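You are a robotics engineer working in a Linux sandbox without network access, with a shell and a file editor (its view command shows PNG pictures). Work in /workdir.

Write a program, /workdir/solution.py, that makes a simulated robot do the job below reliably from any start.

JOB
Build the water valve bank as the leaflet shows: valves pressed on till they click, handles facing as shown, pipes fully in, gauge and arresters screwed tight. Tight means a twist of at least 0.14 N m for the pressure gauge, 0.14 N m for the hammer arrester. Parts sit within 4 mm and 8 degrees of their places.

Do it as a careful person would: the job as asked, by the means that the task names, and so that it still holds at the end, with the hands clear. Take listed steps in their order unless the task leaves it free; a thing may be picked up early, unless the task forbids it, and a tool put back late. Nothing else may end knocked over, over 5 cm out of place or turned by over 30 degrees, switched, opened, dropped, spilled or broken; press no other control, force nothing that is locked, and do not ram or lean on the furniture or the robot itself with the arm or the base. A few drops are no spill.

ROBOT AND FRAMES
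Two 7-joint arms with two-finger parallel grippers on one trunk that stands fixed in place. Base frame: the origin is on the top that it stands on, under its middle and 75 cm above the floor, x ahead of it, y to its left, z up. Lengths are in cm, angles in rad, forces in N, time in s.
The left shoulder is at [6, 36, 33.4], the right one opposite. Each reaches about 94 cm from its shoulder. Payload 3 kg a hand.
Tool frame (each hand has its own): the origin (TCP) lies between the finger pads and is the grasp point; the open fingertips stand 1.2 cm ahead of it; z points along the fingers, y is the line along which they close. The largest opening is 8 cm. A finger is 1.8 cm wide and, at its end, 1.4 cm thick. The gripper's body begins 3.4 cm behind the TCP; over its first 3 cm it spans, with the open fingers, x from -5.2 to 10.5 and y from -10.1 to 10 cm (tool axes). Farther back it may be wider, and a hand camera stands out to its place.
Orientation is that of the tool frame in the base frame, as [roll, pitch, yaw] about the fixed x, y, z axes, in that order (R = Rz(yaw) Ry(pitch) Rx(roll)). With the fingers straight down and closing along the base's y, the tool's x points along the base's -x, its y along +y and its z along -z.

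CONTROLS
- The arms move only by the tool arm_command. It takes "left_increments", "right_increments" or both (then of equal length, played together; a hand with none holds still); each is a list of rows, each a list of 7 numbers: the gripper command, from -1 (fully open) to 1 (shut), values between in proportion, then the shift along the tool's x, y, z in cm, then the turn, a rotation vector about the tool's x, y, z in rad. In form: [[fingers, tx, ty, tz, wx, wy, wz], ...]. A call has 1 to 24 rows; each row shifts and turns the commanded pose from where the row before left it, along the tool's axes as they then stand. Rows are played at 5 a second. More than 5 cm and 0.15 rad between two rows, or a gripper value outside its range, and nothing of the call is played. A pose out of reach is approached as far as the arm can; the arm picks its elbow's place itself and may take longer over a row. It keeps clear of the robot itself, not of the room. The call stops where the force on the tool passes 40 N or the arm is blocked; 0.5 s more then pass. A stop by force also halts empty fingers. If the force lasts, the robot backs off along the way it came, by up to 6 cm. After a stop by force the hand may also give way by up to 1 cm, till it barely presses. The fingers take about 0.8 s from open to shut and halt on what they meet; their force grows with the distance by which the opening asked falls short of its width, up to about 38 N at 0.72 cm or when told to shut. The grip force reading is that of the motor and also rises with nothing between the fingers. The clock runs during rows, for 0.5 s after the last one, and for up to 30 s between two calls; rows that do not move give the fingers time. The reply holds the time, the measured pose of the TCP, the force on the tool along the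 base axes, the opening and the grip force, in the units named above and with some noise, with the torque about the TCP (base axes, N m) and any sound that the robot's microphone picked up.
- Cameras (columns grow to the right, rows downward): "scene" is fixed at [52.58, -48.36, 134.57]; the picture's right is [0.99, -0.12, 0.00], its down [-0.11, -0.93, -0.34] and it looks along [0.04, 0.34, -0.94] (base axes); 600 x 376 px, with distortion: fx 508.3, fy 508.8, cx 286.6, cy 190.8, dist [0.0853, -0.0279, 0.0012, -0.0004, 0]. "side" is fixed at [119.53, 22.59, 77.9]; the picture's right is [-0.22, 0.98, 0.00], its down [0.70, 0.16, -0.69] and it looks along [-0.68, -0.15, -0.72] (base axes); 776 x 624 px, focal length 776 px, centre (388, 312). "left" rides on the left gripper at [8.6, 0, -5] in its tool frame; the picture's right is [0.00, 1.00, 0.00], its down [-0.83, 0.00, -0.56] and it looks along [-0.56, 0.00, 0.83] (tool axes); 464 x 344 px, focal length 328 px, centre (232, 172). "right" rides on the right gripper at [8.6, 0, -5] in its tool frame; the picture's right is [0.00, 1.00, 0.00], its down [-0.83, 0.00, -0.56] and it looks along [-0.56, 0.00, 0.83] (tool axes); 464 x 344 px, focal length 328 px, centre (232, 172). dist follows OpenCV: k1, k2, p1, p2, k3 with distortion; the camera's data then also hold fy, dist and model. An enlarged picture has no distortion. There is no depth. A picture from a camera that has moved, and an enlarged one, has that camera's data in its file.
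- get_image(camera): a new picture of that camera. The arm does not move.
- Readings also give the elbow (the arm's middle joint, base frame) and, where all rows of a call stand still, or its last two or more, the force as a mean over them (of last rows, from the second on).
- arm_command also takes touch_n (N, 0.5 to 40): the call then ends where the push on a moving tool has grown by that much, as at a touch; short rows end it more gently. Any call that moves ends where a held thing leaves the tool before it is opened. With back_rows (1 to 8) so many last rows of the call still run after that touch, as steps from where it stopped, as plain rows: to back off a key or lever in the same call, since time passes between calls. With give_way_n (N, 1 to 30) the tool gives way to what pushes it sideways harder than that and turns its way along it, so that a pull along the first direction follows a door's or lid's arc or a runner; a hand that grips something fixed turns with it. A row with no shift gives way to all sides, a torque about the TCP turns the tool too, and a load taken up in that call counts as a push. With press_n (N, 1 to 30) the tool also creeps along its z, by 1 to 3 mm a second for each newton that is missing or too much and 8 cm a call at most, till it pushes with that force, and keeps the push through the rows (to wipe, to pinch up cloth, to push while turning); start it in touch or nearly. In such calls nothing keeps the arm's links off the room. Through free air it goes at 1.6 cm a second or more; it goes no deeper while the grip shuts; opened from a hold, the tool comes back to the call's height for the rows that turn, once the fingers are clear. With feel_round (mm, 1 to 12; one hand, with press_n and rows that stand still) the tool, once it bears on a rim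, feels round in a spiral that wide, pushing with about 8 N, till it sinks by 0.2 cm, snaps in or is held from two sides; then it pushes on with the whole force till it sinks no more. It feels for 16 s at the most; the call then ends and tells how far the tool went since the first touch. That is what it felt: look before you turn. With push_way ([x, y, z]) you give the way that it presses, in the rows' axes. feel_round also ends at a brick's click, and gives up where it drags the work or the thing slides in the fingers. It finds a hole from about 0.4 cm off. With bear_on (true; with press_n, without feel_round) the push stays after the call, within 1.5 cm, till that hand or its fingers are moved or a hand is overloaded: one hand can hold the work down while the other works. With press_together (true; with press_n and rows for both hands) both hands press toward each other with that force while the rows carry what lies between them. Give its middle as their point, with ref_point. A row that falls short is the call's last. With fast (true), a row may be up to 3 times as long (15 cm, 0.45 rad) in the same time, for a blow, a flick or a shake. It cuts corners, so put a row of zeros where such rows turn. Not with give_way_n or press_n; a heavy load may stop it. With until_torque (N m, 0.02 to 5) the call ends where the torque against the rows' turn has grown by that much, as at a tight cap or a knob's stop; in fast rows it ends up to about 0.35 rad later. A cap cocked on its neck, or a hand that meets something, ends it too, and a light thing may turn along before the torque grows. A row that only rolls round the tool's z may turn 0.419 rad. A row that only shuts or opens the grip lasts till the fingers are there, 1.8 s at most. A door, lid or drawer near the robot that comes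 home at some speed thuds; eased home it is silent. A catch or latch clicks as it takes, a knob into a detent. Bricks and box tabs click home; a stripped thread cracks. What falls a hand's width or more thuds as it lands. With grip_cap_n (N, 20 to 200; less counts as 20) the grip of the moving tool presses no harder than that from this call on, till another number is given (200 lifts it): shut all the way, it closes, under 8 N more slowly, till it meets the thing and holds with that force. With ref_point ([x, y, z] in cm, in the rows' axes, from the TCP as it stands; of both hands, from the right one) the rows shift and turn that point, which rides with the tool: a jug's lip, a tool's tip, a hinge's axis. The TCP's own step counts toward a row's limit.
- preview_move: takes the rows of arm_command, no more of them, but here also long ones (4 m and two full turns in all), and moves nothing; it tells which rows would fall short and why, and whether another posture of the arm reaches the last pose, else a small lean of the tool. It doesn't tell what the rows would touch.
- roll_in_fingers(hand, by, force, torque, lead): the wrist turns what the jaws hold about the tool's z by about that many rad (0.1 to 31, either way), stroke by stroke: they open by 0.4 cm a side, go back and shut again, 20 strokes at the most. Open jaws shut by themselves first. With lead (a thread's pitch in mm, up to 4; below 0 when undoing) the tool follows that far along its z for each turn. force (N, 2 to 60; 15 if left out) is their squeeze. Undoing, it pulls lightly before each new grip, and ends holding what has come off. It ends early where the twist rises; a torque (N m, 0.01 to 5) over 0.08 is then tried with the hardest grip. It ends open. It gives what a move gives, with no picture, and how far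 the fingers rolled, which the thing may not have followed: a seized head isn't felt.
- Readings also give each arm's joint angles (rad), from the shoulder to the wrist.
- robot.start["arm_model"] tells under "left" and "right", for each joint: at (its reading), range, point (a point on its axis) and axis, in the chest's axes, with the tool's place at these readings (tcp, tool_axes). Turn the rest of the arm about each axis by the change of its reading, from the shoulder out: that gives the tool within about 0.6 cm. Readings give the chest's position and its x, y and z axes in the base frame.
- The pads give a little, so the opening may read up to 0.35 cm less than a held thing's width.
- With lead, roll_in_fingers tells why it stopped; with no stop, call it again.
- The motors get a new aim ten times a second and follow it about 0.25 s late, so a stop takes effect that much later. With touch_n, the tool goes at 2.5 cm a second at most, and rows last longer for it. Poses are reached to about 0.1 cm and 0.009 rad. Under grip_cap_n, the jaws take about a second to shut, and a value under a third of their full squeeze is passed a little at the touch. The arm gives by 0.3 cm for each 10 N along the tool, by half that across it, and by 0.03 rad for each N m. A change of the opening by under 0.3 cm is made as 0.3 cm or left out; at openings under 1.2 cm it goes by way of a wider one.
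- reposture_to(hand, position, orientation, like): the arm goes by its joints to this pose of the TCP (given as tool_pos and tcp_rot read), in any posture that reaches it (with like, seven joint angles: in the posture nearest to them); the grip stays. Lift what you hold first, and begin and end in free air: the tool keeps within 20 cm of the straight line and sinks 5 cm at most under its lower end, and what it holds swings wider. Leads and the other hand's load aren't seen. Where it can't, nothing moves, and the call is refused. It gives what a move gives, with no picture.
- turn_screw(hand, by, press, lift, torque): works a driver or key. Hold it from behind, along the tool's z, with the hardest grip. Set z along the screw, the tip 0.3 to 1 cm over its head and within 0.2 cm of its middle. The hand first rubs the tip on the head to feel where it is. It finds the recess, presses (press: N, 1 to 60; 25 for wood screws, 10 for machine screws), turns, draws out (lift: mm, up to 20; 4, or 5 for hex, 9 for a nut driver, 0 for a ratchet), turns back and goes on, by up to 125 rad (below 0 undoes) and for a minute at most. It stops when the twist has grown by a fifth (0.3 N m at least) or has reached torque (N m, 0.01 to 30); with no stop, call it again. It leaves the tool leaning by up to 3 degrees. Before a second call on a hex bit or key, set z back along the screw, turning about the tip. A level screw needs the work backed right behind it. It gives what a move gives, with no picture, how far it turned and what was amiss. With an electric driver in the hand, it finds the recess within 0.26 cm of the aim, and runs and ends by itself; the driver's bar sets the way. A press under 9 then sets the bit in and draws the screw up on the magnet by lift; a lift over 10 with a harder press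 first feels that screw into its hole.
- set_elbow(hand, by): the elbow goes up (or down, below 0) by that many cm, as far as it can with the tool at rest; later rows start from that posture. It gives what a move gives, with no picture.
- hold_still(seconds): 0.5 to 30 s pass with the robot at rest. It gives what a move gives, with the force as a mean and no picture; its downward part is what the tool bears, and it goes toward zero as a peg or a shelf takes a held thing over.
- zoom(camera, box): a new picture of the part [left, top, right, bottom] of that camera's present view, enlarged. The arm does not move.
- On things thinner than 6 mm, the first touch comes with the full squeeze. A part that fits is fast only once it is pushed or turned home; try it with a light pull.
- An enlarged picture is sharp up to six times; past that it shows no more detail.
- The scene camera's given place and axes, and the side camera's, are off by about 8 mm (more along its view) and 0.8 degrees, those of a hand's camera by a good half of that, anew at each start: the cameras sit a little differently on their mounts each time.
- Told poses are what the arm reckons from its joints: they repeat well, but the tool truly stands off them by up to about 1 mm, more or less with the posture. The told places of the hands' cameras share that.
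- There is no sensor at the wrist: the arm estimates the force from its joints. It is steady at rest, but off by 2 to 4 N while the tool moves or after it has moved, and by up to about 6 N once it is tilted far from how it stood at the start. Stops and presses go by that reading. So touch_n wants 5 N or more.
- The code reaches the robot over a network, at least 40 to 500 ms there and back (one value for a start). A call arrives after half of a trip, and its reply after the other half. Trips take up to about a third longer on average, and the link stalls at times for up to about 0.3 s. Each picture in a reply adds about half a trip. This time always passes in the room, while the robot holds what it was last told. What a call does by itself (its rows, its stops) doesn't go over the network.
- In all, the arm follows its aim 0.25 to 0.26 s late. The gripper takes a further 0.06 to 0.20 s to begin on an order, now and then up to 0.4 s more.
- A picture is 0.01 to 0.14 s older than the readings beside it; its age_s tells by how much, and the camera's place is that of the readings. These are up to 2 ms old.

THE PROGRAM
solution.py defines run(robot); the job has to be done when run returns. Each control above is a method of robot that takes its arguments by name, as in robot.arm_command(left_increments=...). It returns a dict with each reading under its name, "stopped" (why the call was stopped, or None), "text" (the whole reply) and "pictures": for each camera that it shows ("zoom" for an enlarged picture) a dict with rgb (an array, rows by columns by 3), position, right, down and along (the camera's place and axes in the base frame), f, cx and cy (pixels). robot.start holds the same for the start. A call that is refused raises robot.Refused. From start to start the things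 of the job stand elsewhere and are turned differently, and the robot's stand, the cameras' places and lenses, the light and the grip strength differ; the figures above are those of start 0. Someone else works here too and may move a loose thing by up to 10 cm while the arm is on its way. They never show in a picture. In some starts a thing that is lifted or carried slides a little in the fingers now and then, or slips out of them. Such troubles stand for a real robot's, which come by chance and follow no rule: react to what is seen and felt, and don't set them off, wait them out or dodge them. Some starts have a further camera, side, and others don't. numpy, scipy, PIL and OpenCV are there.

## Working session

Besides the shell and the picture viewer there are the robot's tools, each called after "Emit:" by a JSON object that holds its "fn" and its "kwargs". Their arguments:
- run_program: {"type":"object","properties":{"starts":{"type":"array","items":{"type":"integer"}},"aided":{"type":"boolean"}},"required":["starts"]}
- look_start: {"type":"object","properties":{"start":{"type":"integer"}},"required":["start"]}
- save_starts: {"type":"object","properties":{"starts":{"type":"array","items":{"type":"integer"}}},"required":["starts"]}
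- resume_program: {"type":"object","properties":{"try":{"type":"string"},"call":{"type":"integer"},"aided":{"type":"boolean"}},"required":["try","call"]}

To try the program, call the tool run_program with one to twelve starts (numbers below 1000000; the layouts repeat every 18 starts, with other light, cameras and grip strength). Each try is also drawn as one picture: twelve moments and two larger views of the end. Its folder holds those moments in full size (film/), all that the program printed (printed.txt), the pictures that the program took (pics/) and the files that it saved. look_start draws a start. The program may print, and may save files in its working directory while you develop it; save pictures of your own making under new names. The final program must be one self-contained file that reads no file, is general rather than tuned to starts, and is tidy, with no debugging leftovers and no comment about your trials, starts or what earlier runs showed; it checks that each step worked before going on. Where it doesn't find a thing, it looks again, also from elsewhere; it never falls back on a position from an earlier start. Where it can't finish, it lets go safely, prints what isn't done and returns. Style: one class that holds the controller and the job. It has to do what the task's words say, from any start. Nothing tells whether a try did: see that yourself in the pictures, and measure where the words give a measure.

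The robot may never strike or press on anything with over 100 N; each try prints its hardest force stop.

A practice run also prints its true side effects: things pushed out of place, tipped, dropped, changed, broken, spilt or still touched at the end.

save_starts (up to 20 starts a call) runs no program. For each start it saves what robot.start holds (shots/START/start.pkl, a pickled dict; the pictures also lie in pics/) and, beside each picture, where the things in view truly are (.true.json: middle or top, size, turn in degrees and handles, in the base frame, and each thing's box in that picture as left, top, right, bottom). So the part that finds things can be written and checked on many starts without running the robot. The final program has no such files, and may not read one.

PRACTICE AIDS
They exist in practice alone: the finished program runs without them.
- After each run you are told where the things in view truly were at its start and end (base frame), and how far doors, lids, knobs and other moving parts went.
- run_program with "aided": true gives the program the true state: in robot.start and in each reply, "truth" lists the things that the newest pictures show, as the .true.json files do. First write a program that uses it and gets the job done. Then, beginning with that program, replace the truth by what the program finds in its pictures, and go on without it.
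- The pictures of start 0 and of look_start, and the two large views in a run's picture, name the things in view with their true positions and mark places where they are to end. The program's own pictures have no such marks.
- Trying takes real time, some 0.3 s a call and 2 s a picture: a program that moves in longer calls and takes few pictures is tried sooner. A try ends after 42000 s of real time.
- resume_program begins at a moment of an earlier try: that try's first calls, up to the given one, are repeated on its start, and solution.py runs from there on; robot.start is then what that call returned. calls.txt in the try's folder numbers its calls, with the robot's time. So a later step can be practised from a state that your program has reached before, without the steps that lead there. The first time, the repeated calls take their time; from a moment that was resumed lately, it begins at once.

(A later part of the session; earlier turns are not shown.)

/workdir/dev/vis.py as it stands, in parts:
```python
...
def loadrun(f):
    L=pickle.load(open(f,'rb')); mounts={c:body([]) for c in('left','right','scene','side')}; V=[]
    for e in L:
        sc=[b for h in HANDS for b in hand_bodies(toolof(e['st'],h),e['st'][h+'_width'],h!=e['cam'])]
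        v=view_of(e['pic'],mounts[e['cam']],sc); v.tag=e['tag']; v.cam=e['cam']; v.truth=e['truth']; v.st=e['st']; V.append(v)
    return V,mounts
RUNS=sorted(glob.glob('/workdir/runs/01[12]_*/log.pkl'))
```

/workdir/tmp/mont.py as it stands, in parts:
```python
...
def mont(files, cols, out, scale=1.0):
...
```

```bash
cd /workdir && cat src/40_arm.py src/50_control.py
```

```text
# ---------------------------------------------------------------- the robot's own shape and joints

HANDS = ("left", "right")
OTHER = dict(zip(HANDS, HANDS[::-1]))
FINGER = [loft((1.2, (-.9, .9), (0, 1.3)), (-1.0, (-.95, .95), (0, 1.45))),
          loft((-1.0, (-.95, .95), (0, 1.45)), (-2.5, (-1.05, 1.05), (0, 2.6)), (-3.6, (-1.05, 1.05), (0, 2.6)))]
PALM = [loft((-3.5, (-2, 2), (-10.1, 10.1)), (-8, (-3.2, 3.2), (-10.4, 10.4)), (-11, (-3.2, 3.2), (-10.4, 10.4))),
        block(PLAIN, (-5.2, -2), (-1.7, 1.7), (-8.7, -5))]
CAMERA_HOUSING = [loft((-4.6, (7.6, 10.5), (-1.6, 1.6)), (-9, (7, 11.4), (-2, 2))),
                  block(PLAIN, (2, 10), (-2, 2), (-11, -7.5))]
FINGER_POINTS = skin(FINGER, 0.5).points
PALM_POINTS = skin(PALM + CAMERA_HOUSING, 1.3).points
CAMERA = frame((8.6, 0, -5), axes_from((-0.56, 0, 0.83), Y))
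MAST = rod(PLAIN, 0, 90, 6.5, at=(-1, -2.5, 0))


def finger_poses(width):
    return frame(width / 2 * Y), turned(math.pi * Z) @ frame(width / 2 * Y)


def hand_bodies(tool, width, housing=True):
    return ([body(FINGER, tool @ pose) for pose in finger_poses(width)]
            + [body(PALM + CAMERA_HOUSING if housing else PALM, tool)])


def finger_points(width):
    return np.vstack([apply(pose, FINGER_POINTS) for pose in finger_poses(width)])


def arm_chain(model, chest):
    """Joint lines, tool pose and link shapes, all as they stand at the model's readings."""
    points, axes = apply(chest, model["point"]), np.array([unit(a) for a in model["axis"]]) @ chest[:3, :3].T
    across, _, along = np.array(model["tool_axes"])
    tool = chest @ frame(model["tcp"], axes_from(along, across))
    shoulder, upper, elbow, wrist = points[1:5]
    back, side = unit(axes[4] * (axes[4] @ (elbow - wrist))), axes[5]
    links = {1: [capsule(7, 0.3 * shoulder + 0.7 * upper, upper)],
             2: [capsule(6.5, elbow - 6 * axes[3], elbow + 6 * axes[3])],
             4: [capsule(6.5, wrist + 36 * back, wrist + 20 * back),
                 capsule(5, wrist + 18 * back + 4 * side, wrist + 8 * side)],
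             5: [capsule(5.5, wrist, *apply(tool, [-24 * Z, -15 * Z]))]}
    cross = np.array([np.cross(axis, -np.eye(3)) for axis in axes])
    low, high = np.array(model["range"]).T
    return SimpleNamespace(at=np.array(model["at"]), low=low, high=high, points=points, axes=axes, cross=cross,
                           tool=tool, links=links, skins={k: skin(shape, 3.0).points for k, shape in links.items()},
                           pedestal=rod(PLAIN, 0, shoulder[2] + 5, 9, at=shoulder * (1, 1, 0)))


def link_motions(arm, postures):
    """How each link has moved from where it stood at the model's readings, for a stack of postures."""
    angles = (np.atleast_2d(postures) - arm.at)[..., None, None]
    turns = np.eye(3) + np.sin(angles) * arm.cross + (1 - np.cos(angles)) * (arm.cross @ arm.cross)
    motions = np.tile(np.eye(4), turns.shape[:2] + (1, 1))
    motions[..., :3, :3] = turns
    motions[..., :3, 3] = arm.points - np.einsum("nkij,kj->nki", turns, arm.points)
    for k in range(1, 7):
        motions[:, k] = motions[:, k - 1] @ motions[:, k]
    return motions


def tool_poses(arm, postures):
    return link_motions(arm, postures)[:, -1] @ arm.tool


def strain(arm, postures):
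    """Per joint: grows near the ends of the ranges and as the elbow or the wrist swing aside."""
    share = (2 * postures - arm.low - arm.high) / (arm.high - arm.low)
    return 2 * share ** 10 + np.array([0, 0, 0.25, 0, 0.05, 0, 0]) * postures ** 2


def reaching(arm, goal, seeds, ease=0.0):
    """The postures, found from the seeds, that put the tool at the goal; `ease` relaxes them."""
    postures = np.array(seeds, float, ndmin=2)
    low, high = arm.low + 0.06, arm.high - 0.06
    for step in range(45 if ease else 12):
        motions = link_motions(arm, postures)
        tool, turns = motions[:, -1] @ arm.tool, motions[..., :3, :3]
        axes = np.einsum("nkij,kj->nki", turns, arm.axes)
        levers = tool[:, None, :3, 3] - motions[..., :3, 3] - np.einsum("nkij,kj->nki", turns, arm.points)
        effect = np.concatenate([np.cross(axes, levers) / 40, axes], 2)
        miss = np.hstack([(goal[:3, 3] - tool[:, :3, 3]) / 40,
                          rotvec(goal[:3, :3] @ tool[:, :3, :3].transpose(0, 2, 1))])
        wish = (strain(arm, postures - 0.01) - strain(arm, postures + 0.01)) / 0.02
        wish = np.clip(wish * ease * (step < 35), -0.15, 0.15)
        rest = miss - np.einsum("nk,nkc->nc", wish, effect)
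        normal = effect.transpose(0, 2, 1) @ effect + 1e-4 * np.eye(6)
        change = wish + (effect @ np.linalg.solve(normal, rest[..., None]))[..., 0]
        change *= 0.5 / np.maximum(np.abs(change).max(1, keepdims=True), 0.5)
        postures = np.clip(postures + change, low, high)
    return postures[np.abs(miss).max(1) < 2e-3]


def rows_between(start, end, fingers, stride):
    distance, angle = gap(start, end)
    count = max(1, math.ceil(max(distance / stride, angle / 0.13)))
    poses = [between(start, end, k / count) for k in range(count + 1)]
    steps = [inverse(a) @ b for a, b in zip(poses, poses[1:])]
    return [[fingers, *step[:3, 3].tolist(), *rotvec(step).tolist()] for step in steps]


# ---------------------------------------------------------------- the controller and the job

SEED_SPREAD = np.random.default_rng(0).normal(size=(32, 7)) * (1.0, 0.3, 0.4, 0.4, 0.8, 0.5, 1.6)
PARKING = {hand: frame((36, side * 66, 40), axes_from(-Z, heading(-side * 2.2))) for hand, side in zip(HANDS, (1, -1))}


class ValveBankJob:
    """Steps that fail raise RuntimeError; `mount` catches it, makes things safe and tries again."""

    def __init__(self, robot):
        self.robot = robot
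        self.reading = dict(robot.start)
        chest = frame(robot.start["chest position"], np.array(robot.start["chest axes"]).T)
        self.arms = {hand: arm_chain(robot.start["arm_model"][hand], chest) for hand in HANDS}
        self.fingers = {hand: -1.0 for hand in HANDS}
        self.held = {}
        self.mounts = {camera: body([]) for camera in robot.start["pictures"]}
        self.fixed_cameras = {name: picture for name, picture in robot.start["pictures"].items() if name not in HANDS}
        self.fixtures = [body(TABLE + [MAST] + [arm.pedestal for arm in self.arms.values()])]
        self.bank = self.board = self.sheet = None
        self.loose, self.mounted = [], []

    # ------------------------------------------------------------ readings and moves

    def call(self, control, **arguments):
        try:
            reply = getattr(self.robot, control)(**arguments)
        except self.robot.Refused as refusal:
            raise RuntimeError(f"{control} was refused ({refusal})") from None
        self.reading.update(reply)
        for hand, hold in self.held.items():
            hold.part.pose = self.tool(hand) @ hold.grip
        return reply

    def tool(self, hand):
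        axes = Rotation.from_euler("xyz", self.reading[hand + "_tcp_rot"]).as_matrix()
        return frame(self.reading[hand + "_tool_pos"], axes)

    def joints(self, hand):
        return np.array(self.reading[hand + "_joint angles"])

    def width(self, hand):
        return self.reading[hand + "_width"]

    def play(self, hand, rows, **options):
        for first in range(0, len(rows), 24):
            reply = self.call("arm_command", **{hand + "_increments": rows[first:first + 24]}, **options)
            if reply["stopped"]:
                break
        return reply

    def stay(self, hand, count, **options):
        return self.play(hand, [[self.fingers[hand]] + [0.0] * 6] * count, **options)

    def open_to(self, hand, width):
        self.fingers[hand] = 1 - width / 4
        self.stay(hand, 1)

    def slide(self, hand, goal, stride=3.0, **options):
        """A straight move that may end early; returns why it did."""
        return self.play(hand, rows_between(self.tool(hand), goal, self.fingers[hand], stride), **options)["stopped"]

    def move(self, hand, goal, stride=3.0, **options):
        """A straight move that has to arrive."""
        stopped = self.slide(hand, goal, stride, **options)
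        distance, angle = gap(self.tool(hand), goal)
        if distance > 0.6 or angle > 0.05:
            raise RuntimeError(f"the {hand} hand did not arrive ({stopped or 'out of reach'})")

    # ------------------------------------------------------------ planning clear of things

    def arm_bodies(self, hand, posture, width):
        arm = self.arms[hand]
        motions = link_motions(arm, posture)[0]
        return [body(shape, motions[k]) for k, shape in arm.links.items()] + hand_bodies(motions[-1] @ arm.tool, width)

    def things(self, *left_out):
        return without(self.fixtures + self.loose + self.mounted, *left_out)

    def obstacles(self, hand):
        other = OTHER[hand]
        load = [self.held[other].part] if other in self.held else []
        return self.things() + self.arm_bodies(other, self.joints(other), self.width(other)) + load

    def link_points(self, hand, postures):
        arm = self.arms[hand]
        motions = link_motions(arm, postures)
        return np.vstack([apply(motions[:, k], points).reshape(-1, 3) for k, points in arm.skins.items()])

    def posture_for(self, hand, poses, obstacles):
        """The easiest posture at the first pose from which straight moves lead through the others.

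        Returns it with its cost, or None.
        """
        arm = self.arms[hand]
        found = reaching(arm, poses[-1], np.vstack([self.joints(hand), (arm.low + arm.high) / 2 + SEED_SPREAD]), 0.6)
        costs = strain(arm, found).sum(1) + 0.03 * np.abs(found - self.joints(hand)).max(1)
        for k in sorted(np.unique(costs.round(1), return_index=True)[1], key=costs.__getitem__):
            chain = [found[k:k + 1]]
            for pose in poses[-2::-1]:
                chain.append(reaching(arm, pose, chain[-1]) if len(chain[-1]) else chain[-1])
            if costs[k] < 2 and len(chain[-1]) and clearance(self.link_points(hand, np.vstack(chain)), obstacles, 2) > 1:
                return chain[-1][0], strain(arm, np.vstack(chain)).sum(1).max()
        return None

    def route(self, hand, end):
        """Postures from the present one to `end`, with free joint moves between them."""
        arm, start, obstacles = self.arms[hand], self.joints(hand), self.obstacles(hand)
        carried = [PALM_POINTS, finger_points(self.width(hand))[::3]]
        if hand in self.held:
            carried.append(apply(self.held[hand].grip, self.held[hand].part.kind.skin.points[::3]))
        carried, known = np.vstack(carried), {}

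        def room(a, b):
            key = (a.tobytes(), b.tobytes())
            if key not in known:
                steps = np.linspace(a, b, 1 + math.ceil(np.abs(b - a) @ (20, 20, 12, 14, 6, 6, 4)))
                points = np.vstack([self.link_points(hand, steps), *apply(tool_poses(arm, steps), carried)])
                known[key] = clearance(points, obstacles, 2.5)
            return known[key]

        def lifted(posture):
            pose = tool_poses(arm, posture)[0]
            inward = unit((arm.points[0] - pose[:3, 3]) * (1, 1, 0)) * (np.linalg.norm(pose[:2, 3] - arm.points[0, :2]) > 65)
            return [[]] + [list(reaching(arm, frame(h * (Z + 0.3 * inward)) @ pose, posture)) for h in (7, 15, 25)]

        ways = [(a, b) for a in lifted(start) for b in lifted(end)]
        middles = (start + end) / 2 + 0.4 * SEED_SPREAD - (0, 0.3, 0, 0, 0, 0, 0)
        routes = [[start, *a, *b, end] for a, b in ways]
        routes.sort(key=lambda way: len(way) + np.abs(np.diff(way, axis=0)).max(1).sum())
        routes += [[start, *a, middle, *b, end] for middle in np.clip(middles, arm.low + 0.1, arm.high - 0.1)
                   for a, b in (ways[5], ways[10])]
        needed = min(room(start, start), room(end, end)) - 0.4
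        for way in routes:
            if all(room(a, b) > needed for a, b in zip(way, way[1:])):
                return way
        raise RuntimeError(f"no free way for the {hand} arm")

    def swing(self, hand, start, end, pose=None):
        """A move by the joints, split where it would curve too far from the straight line."""
        poses = tool_poses(self.arms[hand], np.linspace(start, end, 9))
        path = poses[:, :3, 3]
        curve = np.linalg.norm(path - np.linspace(path[0], path[-1], 9), axis=1).max()
        if curve > 14 or path[:, 2].min() < min(path[0, 2], path[-1, 2]) - 3:
            self.swing(hand, start, (start + end) / 2)
            self.swing(hand, (start + end) / 2, end, pose)
            return
        pose = poses[-1] if pose is None else pose
        reply = self.call("reposture_to", hand=hand, position=pose[:3, 3].tolist(), like=end.tolist(),
                          orientation=Rotation.from_matrix(pose[:3, :3]).as_euler("xyz").tolist())
        if reply["stopped"] or gap(self.tool(hand), pose)[0] > 1.5:
            raise RuntimeError(f"the {hand} arm was stopped on its way ({reply['stopped']})")

    def travel(self, hand, *poses):
        """Goes through free air to the first pose, in a posture that also suits the others."""
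        plan = self.posture_for(hand, poses, self.obstacles(hand))
        if plan is None:
            raise RuntimeError(f"the {hand} arm cannot reach there")
        way = self.route(hand, plan[0])
        for start, end in zip(way, way[1:]):
            self.swing(hand, start, end, poses[0] if end is way[-1] else None)

    def park(self, hand):
        if gap(self.tool(hand), PARKING[hand])[0] > 2:
            self.travel(hand, PARKING[hand])
```

```bash
cd /workdir && cat dev/log.py dev/g1.py dev/vis.py dev/truth.py tmp/a1.py tmp/a5.py tmp/a6.py; ls runs shots tmp
```

```text
# ======== dev only
import pickle, time
class Spy:
    def __init__(s,r): s.r=r; s.start=r.start; s.Refused=r.Refused; s.log=[]; s.tag=''; s.st=dict(r.start); s.truth=r.start.get('truth'); s.quiet=True
    def __getattr__(s,name):
        def f(**kw):
            try: rep=getattr(s.r,name)(**kw)
            except s.r.Refused as e:
                print('   REFUSED',name,{k:(np.round(v,2).tolist() if isinstance(v,list) else v) for k,v in kw.items()},e)
                if name=='reposture_to':
                    h=kw['hand']; E=lambda p,o: frame(p,Rotation.from_euler('xyz',o).as_matrix())
                    d=inverse(E(s.st[h+'_tool_pos'],s.st[h+'_tcp_rot']))@E(kw['position'],kw['orientation'])
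                    print('    from',s.st[h+'_tool_pos'],s.st[h+'_joint angles'],'other',s.st[OTHER[h]+'_joint angles'])
                    print('    preview',s.r.preview_move(**{h+'_increments':[[-1,*d[:3,3].tolist(),*rotvec(d).tolist()]]})['text'][:500])
                raise
            s.st.update({k:v for k,v in rep.items() if k!='pictures'})
            if name in('zoom','get_image'):
                s.truth=rep.get('truth')
                s.log.append(dict(cam=kw['camera'],tag=s.tag,pic=list(rep['pictures'].values())[0],truth=rep.get('truth'),st={k:v for k,v in s.st.items() if k.startswith(('left_','right_','time'))}))
            elif name=='reposture_to':
                h=kw['hand']; d=np.abs(np.array(rep[h+'_joint angles'])-kw['like']).max()
                if d>.15 or not s.quiet: print('   rep',h,rep['time'],np.round(kw['position'],1),'err',np.round(np.array(rep[h+'_tool_pos'])-kw['position'],2),'dq',round(d,2),np.round(rep[h+'_joint angles'],1),rep['stopped'])
            return rep
        return f
    def save(s): pickle.dump(s.log,open('log.pkl','wb'))
MTRUE=turned(math.pi/4*Z)@frame((40,-32.5,0))
def looking_at(target,distance,yaw,lean=0.):
    axes=axes_from(-Z,heading(yaw))@rot(lean*Y)
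    cam=frame(axes=axes)@CAMERA
    return frame(target-distance*cam[:3,2]-cam[:3,3],axes)
def run(robot):
    spy=Spy(robot); j=ValveBankJob(spy)
    try:
        j.fixtures+=[body(MANIFOLD,MTRUE),body(BOARD,MTRUE),body([loft((0,(-27,27),(0,22)),(28,(-27,27),(15,22)))],MTRUE@frame((-1.5,21.5,0)))]
        for h in HANDS[::-1]: j.park(h)
        for cam,p in j.fixed_cameras.items():
            H,W=p['rgb'].shape[:2]; spy.tag='whole'; j.call('zoom',camera=cam,box=[0,0,W,H])
            if cam=='scene': truth=spy.truth
            for c in ((-27,3,2),(0,3,2),(29,3,4)):
                d=apply(MTRUE,c)-p['position']; z=d@p['along']; u=p['cx']+p['f']*(d@p['right'])/z; v=p['cy']+p['f']*(d@p['down'])/z
                h=min(23*p['f']/z,H/2); w=h*W/H; u=min(max(u,w),W-w); v=min(max(v,h),H-h); spy.tag='tile'
                if cam=='scene' or c[0]<0: j.call('zoom',camera=cam,box=[float(a) for a in(u-w,v-h,u+w,v+h)])
        j.fixtures.append(body([block(PLAIN,(20,39),(-10,6),(0,11))],MTRUE))
        for t in truth:
            if 'valve' in t['name'] or 'gauge' in t['name']: j.loose.append(body([rod(PLAIN,0,t['foot_top_z'][1],3)],frame([*t['centre'][:2],0])))
        for h in HANDS:
            yaws={'left':(5.5,3.9,2.4,4.7),'right':(5.5,3.9,2.4,.8)}[h]
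            for yaw,lean,x in zip(yaws,(0,.35,0,-.25),(-3,0,3,-4)):
                try:
                    j.travel(h,looking_at(apply(MTRUE,(x,0,4)),27,yaw,lean)); spy.tag='cal'; j.call('get_image',camera=h)
                except RuntimeError as e: print(e)
            names=('gauge','pipe','arrester') if h=='left' else ()
            ts=[next(t for t in truth if n in t['name']) for n in names]+[t for t in truth if 'valve' in t['name'] and (np.hypot(t['centre'][0]-6,t['centre'][1]+36)<40)==(h=='left')][:3]
            for t in ts:
                top=t['foot_top_z'][1]-1.4; opts=[]
                for yaw in around(8):
                    g=frame([*t['centre'][:2],top],axes_from(-Z,heading(yaw))); ps=[backed(g,16),backed(g,7)]
                    pl=j.posture_for(h,ps,j.obstacles(h))
                    if pl and clearance(apply(ps[1],PALM_POINTS),j.things(),3)>2: opts.append((pl[1]+np.random.rand()*.2,ps))
                if not opts: print('no look',t); continue
                ps=min(opts,key=lambda o:o[0])[1]
                try:
                    j.travel(h,*ps); spy.tag='far '+t['name']; j.call('get_image',camera=h)
                    j.move(h,ps[1]); spy.tag='near '+t['name']; j.call('get_image',camera=h); j.move(h,ps[0])
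                except RuntimeError as e: print(e)
            j.park(h)
    finally: spy.save()
import sys,pickle,glob,time
sys.path.insert(0,'/workdir/tmp')
from mont import mont
for f in sorted(glob.glob('/workdir/src/*.py')): exec(compile(open(f).read(),f,'exec'))
np.set_printoptions(precision=3,suppress=True,linewidth=170)
MTRUE=turned(math.pi/4*Z)@frame((40,-32.5,0))
def overlay(view,bodies,k=2,others=()):
    im=cv2.resize(np.clip(view.rgb,0,255).astype(np.uint8)[:,:,::-1].copy(),None,fx=k,fy=k,interpolation=cv2.INTER_CUBIC)
    for b in bodies:
        e=expected_edges(view,b,without(list(bodies)+list(others),b))
        if e is None: continue
        for p in project(view,apply(b.pose,e.points)):
            cv2.circle(im,(int(((p[0]+.5)*k-.5)*16),int(((p[1]+.5)*k-.5)*16)),int(7*k),(0,255,0),-1,cv2.LINE_AA,4)
    return im
def toolof(st,h): return frame(st[h+'_tool_pos'],Rotation.from_euler('xyz',st[h+'_tcp_rot']).as_matrix())
def loadrun(f):
    L=pickle.load(open(f,'rb')); mounts={c:body([]) for c in('left','right','scene','side')}; V=[]
    for e in L:
        sc=[b for h in HANDS for b in hand_bodies(toolof(e['st'],h),e['st'][h+'_width'],h!=e['cam'])]
        v=view_of(e['pic'],mounts[e['cam']],sc); v.tag=e['tag']; v.cam=e['cam']; v.truth=e['truth']; v.st=e['st']; V.append(v)
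    return V,mounts
RUNS=sorted(glob.glob('/workdir/runs/01[12]_*/log.pkl'))
def calibrated(f):
    V,mo=loadrun(f); C=pickle.load(open('/workdir/tmp/cal.pkl','rb'))[f]
    for k in mo: mo[k].pose=C[1][k]
    return V,mo,C[0]
def kind_of(name):
    t=RED if 'red' in name else BLUE
    return VALVES[t] if 'valve' in name else PIPES[t] if 'pipe' in name else GAUGE if 'gauge' in name else ARRESTER
def centre_of(p): return apply(p.pose,p.kind.middle+(.7*X if 'valve' in p.kind.name else 0))
def all_truth(V):
    T=[]
    for v in V:
        for t in v.truth or []:
            if not any(u['name']==t['name'] and np.linalg.norm(np.subtract(u['centre'],t['centre']))<1 for u in T): T.append(t)
    if sum('arrester' in t['name'] for t in T)<2: T.append(dict(name='hammer arrester',centre=list(apply(MTRUE,(27.9,3.45,5.75))),tilt=0,yaw=45))
    return T
def upright_parts(T):
    return [body(kind_of(t['name']).shape,frame(np.array(t['centre'])-kind_of(t['name']).middle),kind=kind_of(t['name'])) for t in T if 'valve' not in t['name']]
exec(open('/workdir/dev/vis.py').read())
out={}; ims=[]
for f in RUNS:
    V,mo=loadrun(f); cal=[v for v in V if v.tag=='cal']; t=time.time()
    M=body(MANIFOLD.shape,MTRUE.copy()); 
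    free=[freedom(M,(1,1,.001),(1e-4,1e-4,.05))]+[freedom(mo[h],(.4,.4,.9),.01) for h in HANDS]
    fit(M,cal,[],free,(1.0,.6))
    free+=[freedom(v.station,.05,.001) for v in cal]
    m=fit(M,cal,[],free,(.4,.2,.12))
    d=inverse(MTRUE)@M.pose
    print(f[-16:-8],round(m,2),d[:3,3],rotvec(d)[2].round(4),[mo[h].pose[:3,3].round(2) for h in HANDS],[rotvec(mo[h].pose) for h in HANDS],round(time.time()-t,1))
    sv=[v for v in V if v.cam=='scene']; m=fit(M,sv[1:],[],[freedom(mo['scene'],.9,.015)],(3,2,1,.5,.25)); 
    out[f]=(M.pose,{k:v.pose for k,v in mo.items()},[v.station.pose for v in V])
    if len(ims)<6: ims+=[overlay(cal[0],[M]),overlay(cal[-1],[M])]
pickle.dump(out,open('tmp/cal.pkl','wb')); mont(ims,2,'tmp/m.png')
exec(open('/workdir/dev/vis.py').read()); exec(open('/workdir/dev/truth.py').read())
C=pickle.load(open('tmp/cal.pkl','rb')); ims=[]
for f in RUNS:
    V,mo,M=calibrated(f); bank=body(MANIFOLD.shape,M)
    sv=[v for v in V if v.cam=='scene']; mo['scene'].pose=np.eye(4)
    m=fit(bank,sv[1:],[],[freedom(mo['scene'],.9,.015)],(4,3,2,1,.5,.25)); C[f][1]['scene']=mo['scene'].pose
    t=time.time(); s,p=leaflet_in(sv[0],bank); d=inverse(M)@p
    print(f[-16:-8],round(m,2),round(s,2),d[:2,3].round(1),rotvec(d)[2].round(2),round(time.time()-t,1))
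    im=sv[0].rgb.astype(np.uint8)[:,:,::-1].copy(); cv2.polylines(im,[project(sv[0],apply(p,[(-21.3,0,0),(21.3,0,0),(21.3,16,27.7),(-21.3,16,27.7)])).round().astype(np.int32)],True,(0,255,0)); ims.append(im)
pickle.dump(C,open('tmp/cal.pkl','wb')); mont(ims,3,'tmp/m.png',.8)
exec(open('/workdir/dev/vis.py').read()); exec(open('/workdir/dev/truth.py').read())
import os
KINDS=[(PIPES[BLUE],4),(PIPES[RED],3),(GAUGE,1),(ARRESTER,2),(VALVES[BLUE],4),(VALVES[RED],3)]
ims=[]; stats={}
for f in RUNS:
    V,mo,M=calibrated(f); bank=body(MANIFOLD.shape,M); T=all_truth(V)
    fix=[bank,body(BOARD,M),body(LEAFLET,leaflet_in(V[0],bank)[1])]; t0=time.time(); out=[]
    for v in V:
        if not eval(sys.argv[1]): continue
        got=[]
        for kind,n in KINDS:
            for p in parts_in(v,kind,bank,fix+got,10):
                if clearance(apply(p.pose,kind.core),got,0)<-.2: continue
                c=centre_of(p); d=min((np.linalg.norm(c-t['centre']),i) for i,t in enumerate(T) if kind_of(t['name']) is kind)
                good=d[0]<1.0 and upright(p)==(T[d[1]]['tilt']<20)
                stats.setdefault((kind.name.split()[-1],good),[]).append((p.match,p.score,d[0]))
                if p.match>.6: got.append(p); p.t=d[1] if good else -1
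                if (not good and p.match>.5) or (good and p.match<.6): out.append(f"{'ok' if good else 'BAD'} {v.cam[0]}{[w is v for w in V].index(True)} {kind.name} m{p.match:.2f} s{p.score:.2f} d{d[0]:.1f}")
        v.got=got
        if len(ims)<12 and (v.cam!='scene' or v is V[1] or v is V[3]): ims.append(overlay(v,got,1))
    hit={p.t for v in V for p in getattr(v,'got',[])}
    print(f[-16:-8],round(time.time()-t0,1),'missed',[t['name'] for i,t in enumerate(T) if i not in hit],out,flush=True)
for k,x in sorted(stats.items()): x=np.array(x); print(k,len(x),'match',np.percentile(x[:,0],[0,10,50,90,100]).round(2),'score',np.percentile(x[:,1],[0,10,50,90,100]).round(2),'d',np.percentile(x[:,2],[50,90]).round(2))
mont(ims,3,'tmp/m.png')
runs:
002_start0
003_start4
004_start4
005_start4
006_start0
007_start0
008_start0
009_start0
010_start4
011_start100
012_start112
012_start114
012_start116
012_start117
012_start119
012_start120
012_start122
012_start125

shots:
0
1
10
11
12
13
14
15
16
17
2
3
4
5
6
7
8
9

tmp:
S.pkl
a1.py
a2.py
a3.py
a4.py
a5.py
a6.py
cal.pkl
m.png
m2.png
man.pkl
man2.pkl
ml.pkl
mont.py
showlog.py
t1.py
t2.py
t3.py
t4.py
t5.py
t6.py
t7.py
t8.py
```

View /workdir/start0/pics/000_scene.png

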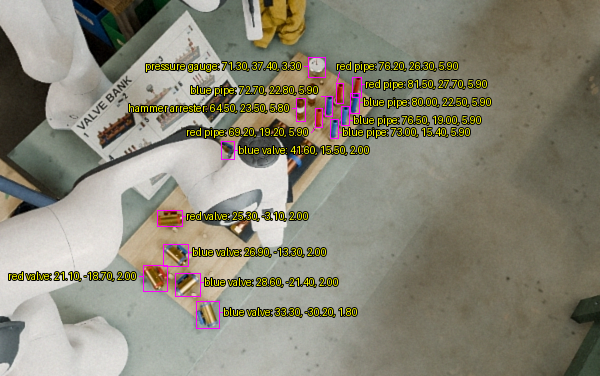

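View /workdir/start0/pics/000_side.png

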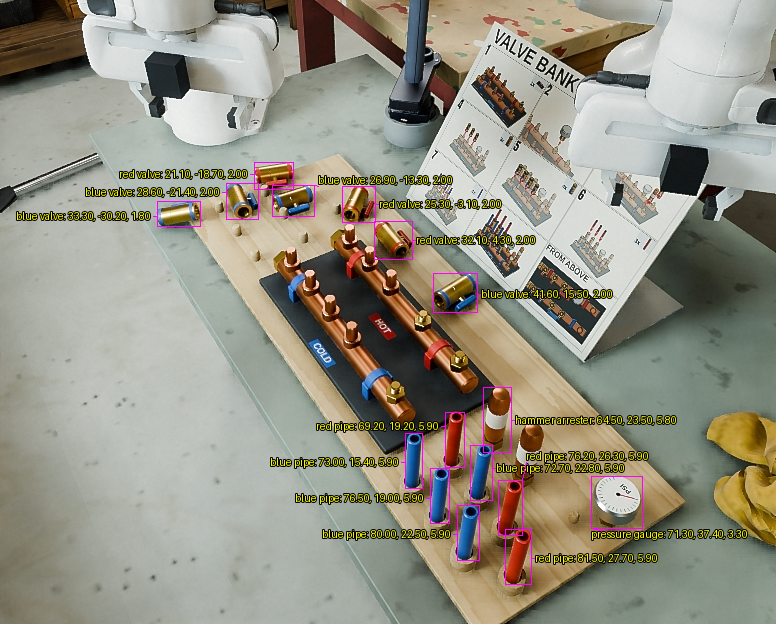

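```bash
cd /workdir && cat > tmp/b1.py <<'E'
exec(open('/workdir/dev/vis.py').read())
V,mo=loadrun(RUNS[1])
for i,v in enumerate(V): print(i,v.cam,v.tag,v.size,round(v.f))
ims=[v.rgb.astype(np.uint8)[:,:,::-1].copy() for v in V if v.cam=='scene']
mont(ims,2,'tmp/m.png')
print(V[0].truth)
E
python3 tmp/b1.py; cat tmp/mont.py; cat dev/dimfit.py
```

```text
0 scene whole [600 377] 322
1 scene tile [600 377] 888
2 scene tile [600 377] 914
3 scene tile [600 377] 938
4 side whole [776 624] 703
5 side tile [776 624] 1668
6 left cal [464 344] 328
7 left cal [464 344] 328
8 left cal [464 344] 328
9 left far pressure gauge [464 344] 328
10 left near pressure gauge [464 344] 328
11 left far blue pipe [464 344] 328
12 left near blue pipe [464 344] 328
13 left far hammer arrester [464 344] 328
14 left near hammer arrester [464 344] 328
15 left far blue valve [464 344] 328
16 left near blue valve [464 344] 328
17 right cal [464 344] 328
18 right cal [464 344] 328
19 right cal [464 344] 328
20 right cal [464 344] 328
21 right far blue valve [464 344] 328
22 right near blue valve [464 344] 328
23 right far red valve [464 344] 328
24 right near red valve [464 344] 328
[{'name': 'blue pipe', 'centre': [73.0, 15.4, 5.9], 'size': [1.5, 1.5, 10.0], 'yaw': 45.0, 'tilt': 0, 'foot_top_z': [0.9, 10.9]}, {'name': 'blue pipe', 'centre': [80.0, 22.5, 5.9], 'size': [1.5, 1.5, 10.0], 'yaw': 45.0, 'tilt': 0, 'foot_top_z': [0.9, 10.9]}, {'name': 'blue pipe', 'centre': [72.7, 22.8, 5.9], 'size': [1.5, 1.5, 10.0], 'yaw': 45.0, 'tilt': 0, 'foot_top_z': [0.9, 10.9]}, {'name': 'blue pipe', 'centre': [76.5, 19.0, 5.9], 'size': [1.5, 1.5, 10.0], 'yaw': 45.0, 'tilt': 0, 'foot_top_z': [0.9, 10.9]}, {'name': 'red pipe', 'centre': [69.1, 19.3, 5.9], 'size': [1.5, 1.5, 10.0], 'yaw': 45.0, 'tilt': 0, 'foot_top_z':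 [0.9, 10.9]}, {'name': 'red pipe', 'centre': [76.2, 26.3, 5.9], 'size': [1.5, 1.5, 10.0], 'yaw': 45.0, 'tilt': 0, 'foot_top_z': [0.9, 10.9]}, {'name': 'red pipe', 'centre': [81.4, 27.8, 5.9], 'size': [1.5, 1.5, 10.0], 'yaw': 45.0, 'tilt': 0, 'foot_top_z': [0.9, 10.9]}, {'name': 'blue valve', 'centre': [30.1, -28.0, 2.2], 'size': [2.7, 4.2, 6.0], 'yaw': 48.0, 'tilt': 90, 'foot_top_z': [0.8, 3.7]}, {'name': 'blue valve', 'centre': [34.0, 10.2, 2.0], 'size': [2.7, 4.2, 6.0], 'yaw': -174.0, 'tilt': 90, 'foot_top_z': [0.1, 3.9]}, {'name': 'blue valve', 'centre': [13.5, -15.4, 1.7], 'size': [2.7, 4.2, 6.0], 'yaw': -173.0, 'tilt': 77, 'foot_top_z': [-1.0, 4.3]}, {'name': 'blue valve', 'centre': [20.9, -10.9, 2.0], 'size': [2.7, 4.2, 6.0], 'yaw': 16.0, 'tilt': 90, 'foot_top_z': [0.1, 3.9]}, {'name': 'red valve', 'centre': [28.6, -17.5, 2.0], 'size': [2.7, 4.2, 6.0], 'yaw': -106.0, 'tilt': 90, 'foot_top_z': [0.1, 3.9]}, {'name': 'red valve', 'centre': [27.1, 4.9, 2.0], 'size': [2.7, 4.2, 6.0], 'yaw': -90.0, 'tilt': 90, 'foot_top_z': [0.1, 3.9]}, {'name': 'red valve', 'centre': [26.8, -7.1, 3.9], 'size': [2.7, 4.2, 6.0], 'yaw': 39.0, 'tilt': 0, 'foot_top_z': [0.9, 6.9]}, {'name': 'pressure gauge', 'centre': [72.3, 37.6, 3.3], 'size': [5.0, 5.0, 4.8], 'yaw': -55.0, 'tilt': 0, 'foot_top_z': [0.9, 5.7]}, {'name': 'hammer arrester', 'centre': [64.5, 23.5, 5.8], 'size': [2.5, 2.4, 9.7], 'yaw': 45.0, 'tilt': 0, 'foot_top_z': [0.9, 10.6]}]
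import sys, cv2, numpy as np
def mont(files, cols, out, scale=1.0):
    ims=[cv2.imread(f) if isinstance(f,str) else f for f in files]
    h=max(i.shape[0] for i in ims if i is not None); w=max(i.shape[1] for i in ims if i is not None)
    rows=(len(ims)+cols-1)//cols
    M=np.zeros((rows*h,cols*w,3),np.uint8)
    for k,i in enumerate(ims):
        if i is None: continue
        r,c=divmod(k,cols); M[r*h:r*h+i.shape[0],c*w:c*w+i.shape[1]]=i
    if scale!=1: M=cv2.resize(M,None,fx=scale,fy=scale,interpolation=cv2.INTER_AREA if scale<1 else cv2.INTER_CUBIC)
    cv2.imwrite(out,M)
if __name__=='__main__':
    mont(sys.argv[4:],int(sys.argv[2]),sys.argv[1],float(sys.argv[3]))
exec(open('/workdir/dev/vis.py').read())
def dimfit(make,P,keys,groups,spans,sig=.5,generic=False):
    """groups: list of (things, views, free, others); things share the shape make(P)"""
    P0=dict(P); K=len(keys)
    for span in spans:
        sh=make(P); alt={k:make({**P,k:P[k]+.03}) for k in keys}; G=[]
        for things,views,free,others in groups:
            slot={id(it):np.s_[6*k:6*k+6] for k,(it,_,_) in enumerate(free)}; n=6*len(free); rows=[];ms=[];ws=[]
            for b in things: b.shape=sh
            for b in things:
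              for v in views:
                e=expected_edges(v,b,without(list(things)+list(others),b))
                if e is None: continue
                sc=scale_at(v,apply(b.pose,e.points.mean(0))); reach=int(np.clip(span*sc,2,40))
                f,tr,cl=measured_edges(v,b,e,reach); w=tr*cl; sp=project(v,apply(b.pose,e.points))
                if generic:
                    off=np.arange(-reach-2,reach+2.01,.5); c=sampled(v.rgb,sp[:,None]+off[:,None]*e.normals[:,None])
                    g=np.linalg.norm(c[:,4:]-c[:,:-4],axis=2); o=off[2:-2]; k=np.argmax(g*np.exp(-.7*(o/reach)**2),1); r=np.arange(len(k))
                    gg=g*(np.abs(o[None]-o[k][:,None])<=1); f2=(gg*o).sum(1)/(gg.sum(1)+1e-6); w2=.4*ramp(g[r,k],15,50)*in_picture(v,sp,5)
                    f=np.where(w>.3,f,f2); w=np.where(w>.3,w,w2)
                row=np.zeros((len(f),n+K)); a,c=slopes(v,b,e)
                for it,s in((b,a),(v.mount,c),(v.station,c)):
                    if id(it) in slot: row[:,slot[id(it)]]=s
                def where(shape):
                    bb=body(shape,b.pose); lo=np.full(len(f),-.6-.06*sc); hi=-lo
                    def ins(t):
                        d,o,tn=cast(v,[bb],sp+t[:,None]*e.normals); return (o==0)&(tn==e.inner)
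                    ok=ins(lo)&~ins(hi)
                    for _ in range(7):
                        m=(lo+hi)/2; i=ins(m); lo=np.where(i,m,lo); hi=np.where(i,hi,m)
                    return (lo+hi)/2,ok
                t0,ok=where(sh)
                for j,k in enumerate(keys):
                    t,o2=where(alt[k]); row[:,n+j]=(t-t0)/.03*o2
                w=w*ok; noise=.4+.012*sc+.1*reach
                rows.append(row/noise); ms.append(f/noise); ws.append(w*min(1,100/max(w.sum(),1)))
            rows,ms,ws=map(np.concatenate,(rows,ms,ws)); prior=np.zeros((n+K,n+K)); pull=np.zeros(n+K)
            for it,pose,inf in free:
                back=inverse(it.pose)@pose; s=slot[id(it)]; prior[s,s]=inf; pull[s]=inf@np.concatenate([back[:3,3],rotvec(back)])
            G.append(SimpleNamespace(rows=rows,ms=ms,ws=ws,rb=ws,prior=prior,pull=pull,n=n,free=free,slot=slot))
        for _ in range(6):
            S=np.eye(K)/sig**2; r=np.array([P0[k]-P[k] for k in keys])/sig**2
            for g in G:
                g.H=g.prior+(g.rows.T*g.rb)@g.rows; g.b=g.pull+(g.rows.T*g.rb)@g.ms; n=g.n; A=np.linalg.solve(g.H[:n,:n],g.H[:n,n:])
                S+=g.H[n:,n:]-g.H[n:,:n]@A; r+=g.b[n:]-A.T@g.b[:n]
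            d=np.linalg.solve(S,r)
            for g in G:
                n=g.n; g.st=np.r_[np.linalg.solve(g.H[:n,:n],g.b[:n]-g.H[:n,n:]@d),d]; g.rb=g.ws/(1+((g.ms-g.rows@g.st)/1.5)**2)
        for g in G:
            for it,_,_ in g.free: it.pose=nudged(it.pose,g.st[g.slot[id(it)]])
        for j,k in enumerate(keys): P[k]+=d[j]
        print(span,'med res',np.mean([np.median(np.abs(g.ms-g.rows@g.st)[g.ws>.02]) for g in G]).round(2),' '.join(f'{k}={P[k]:.2f}' for k in keys),flush=True)
```

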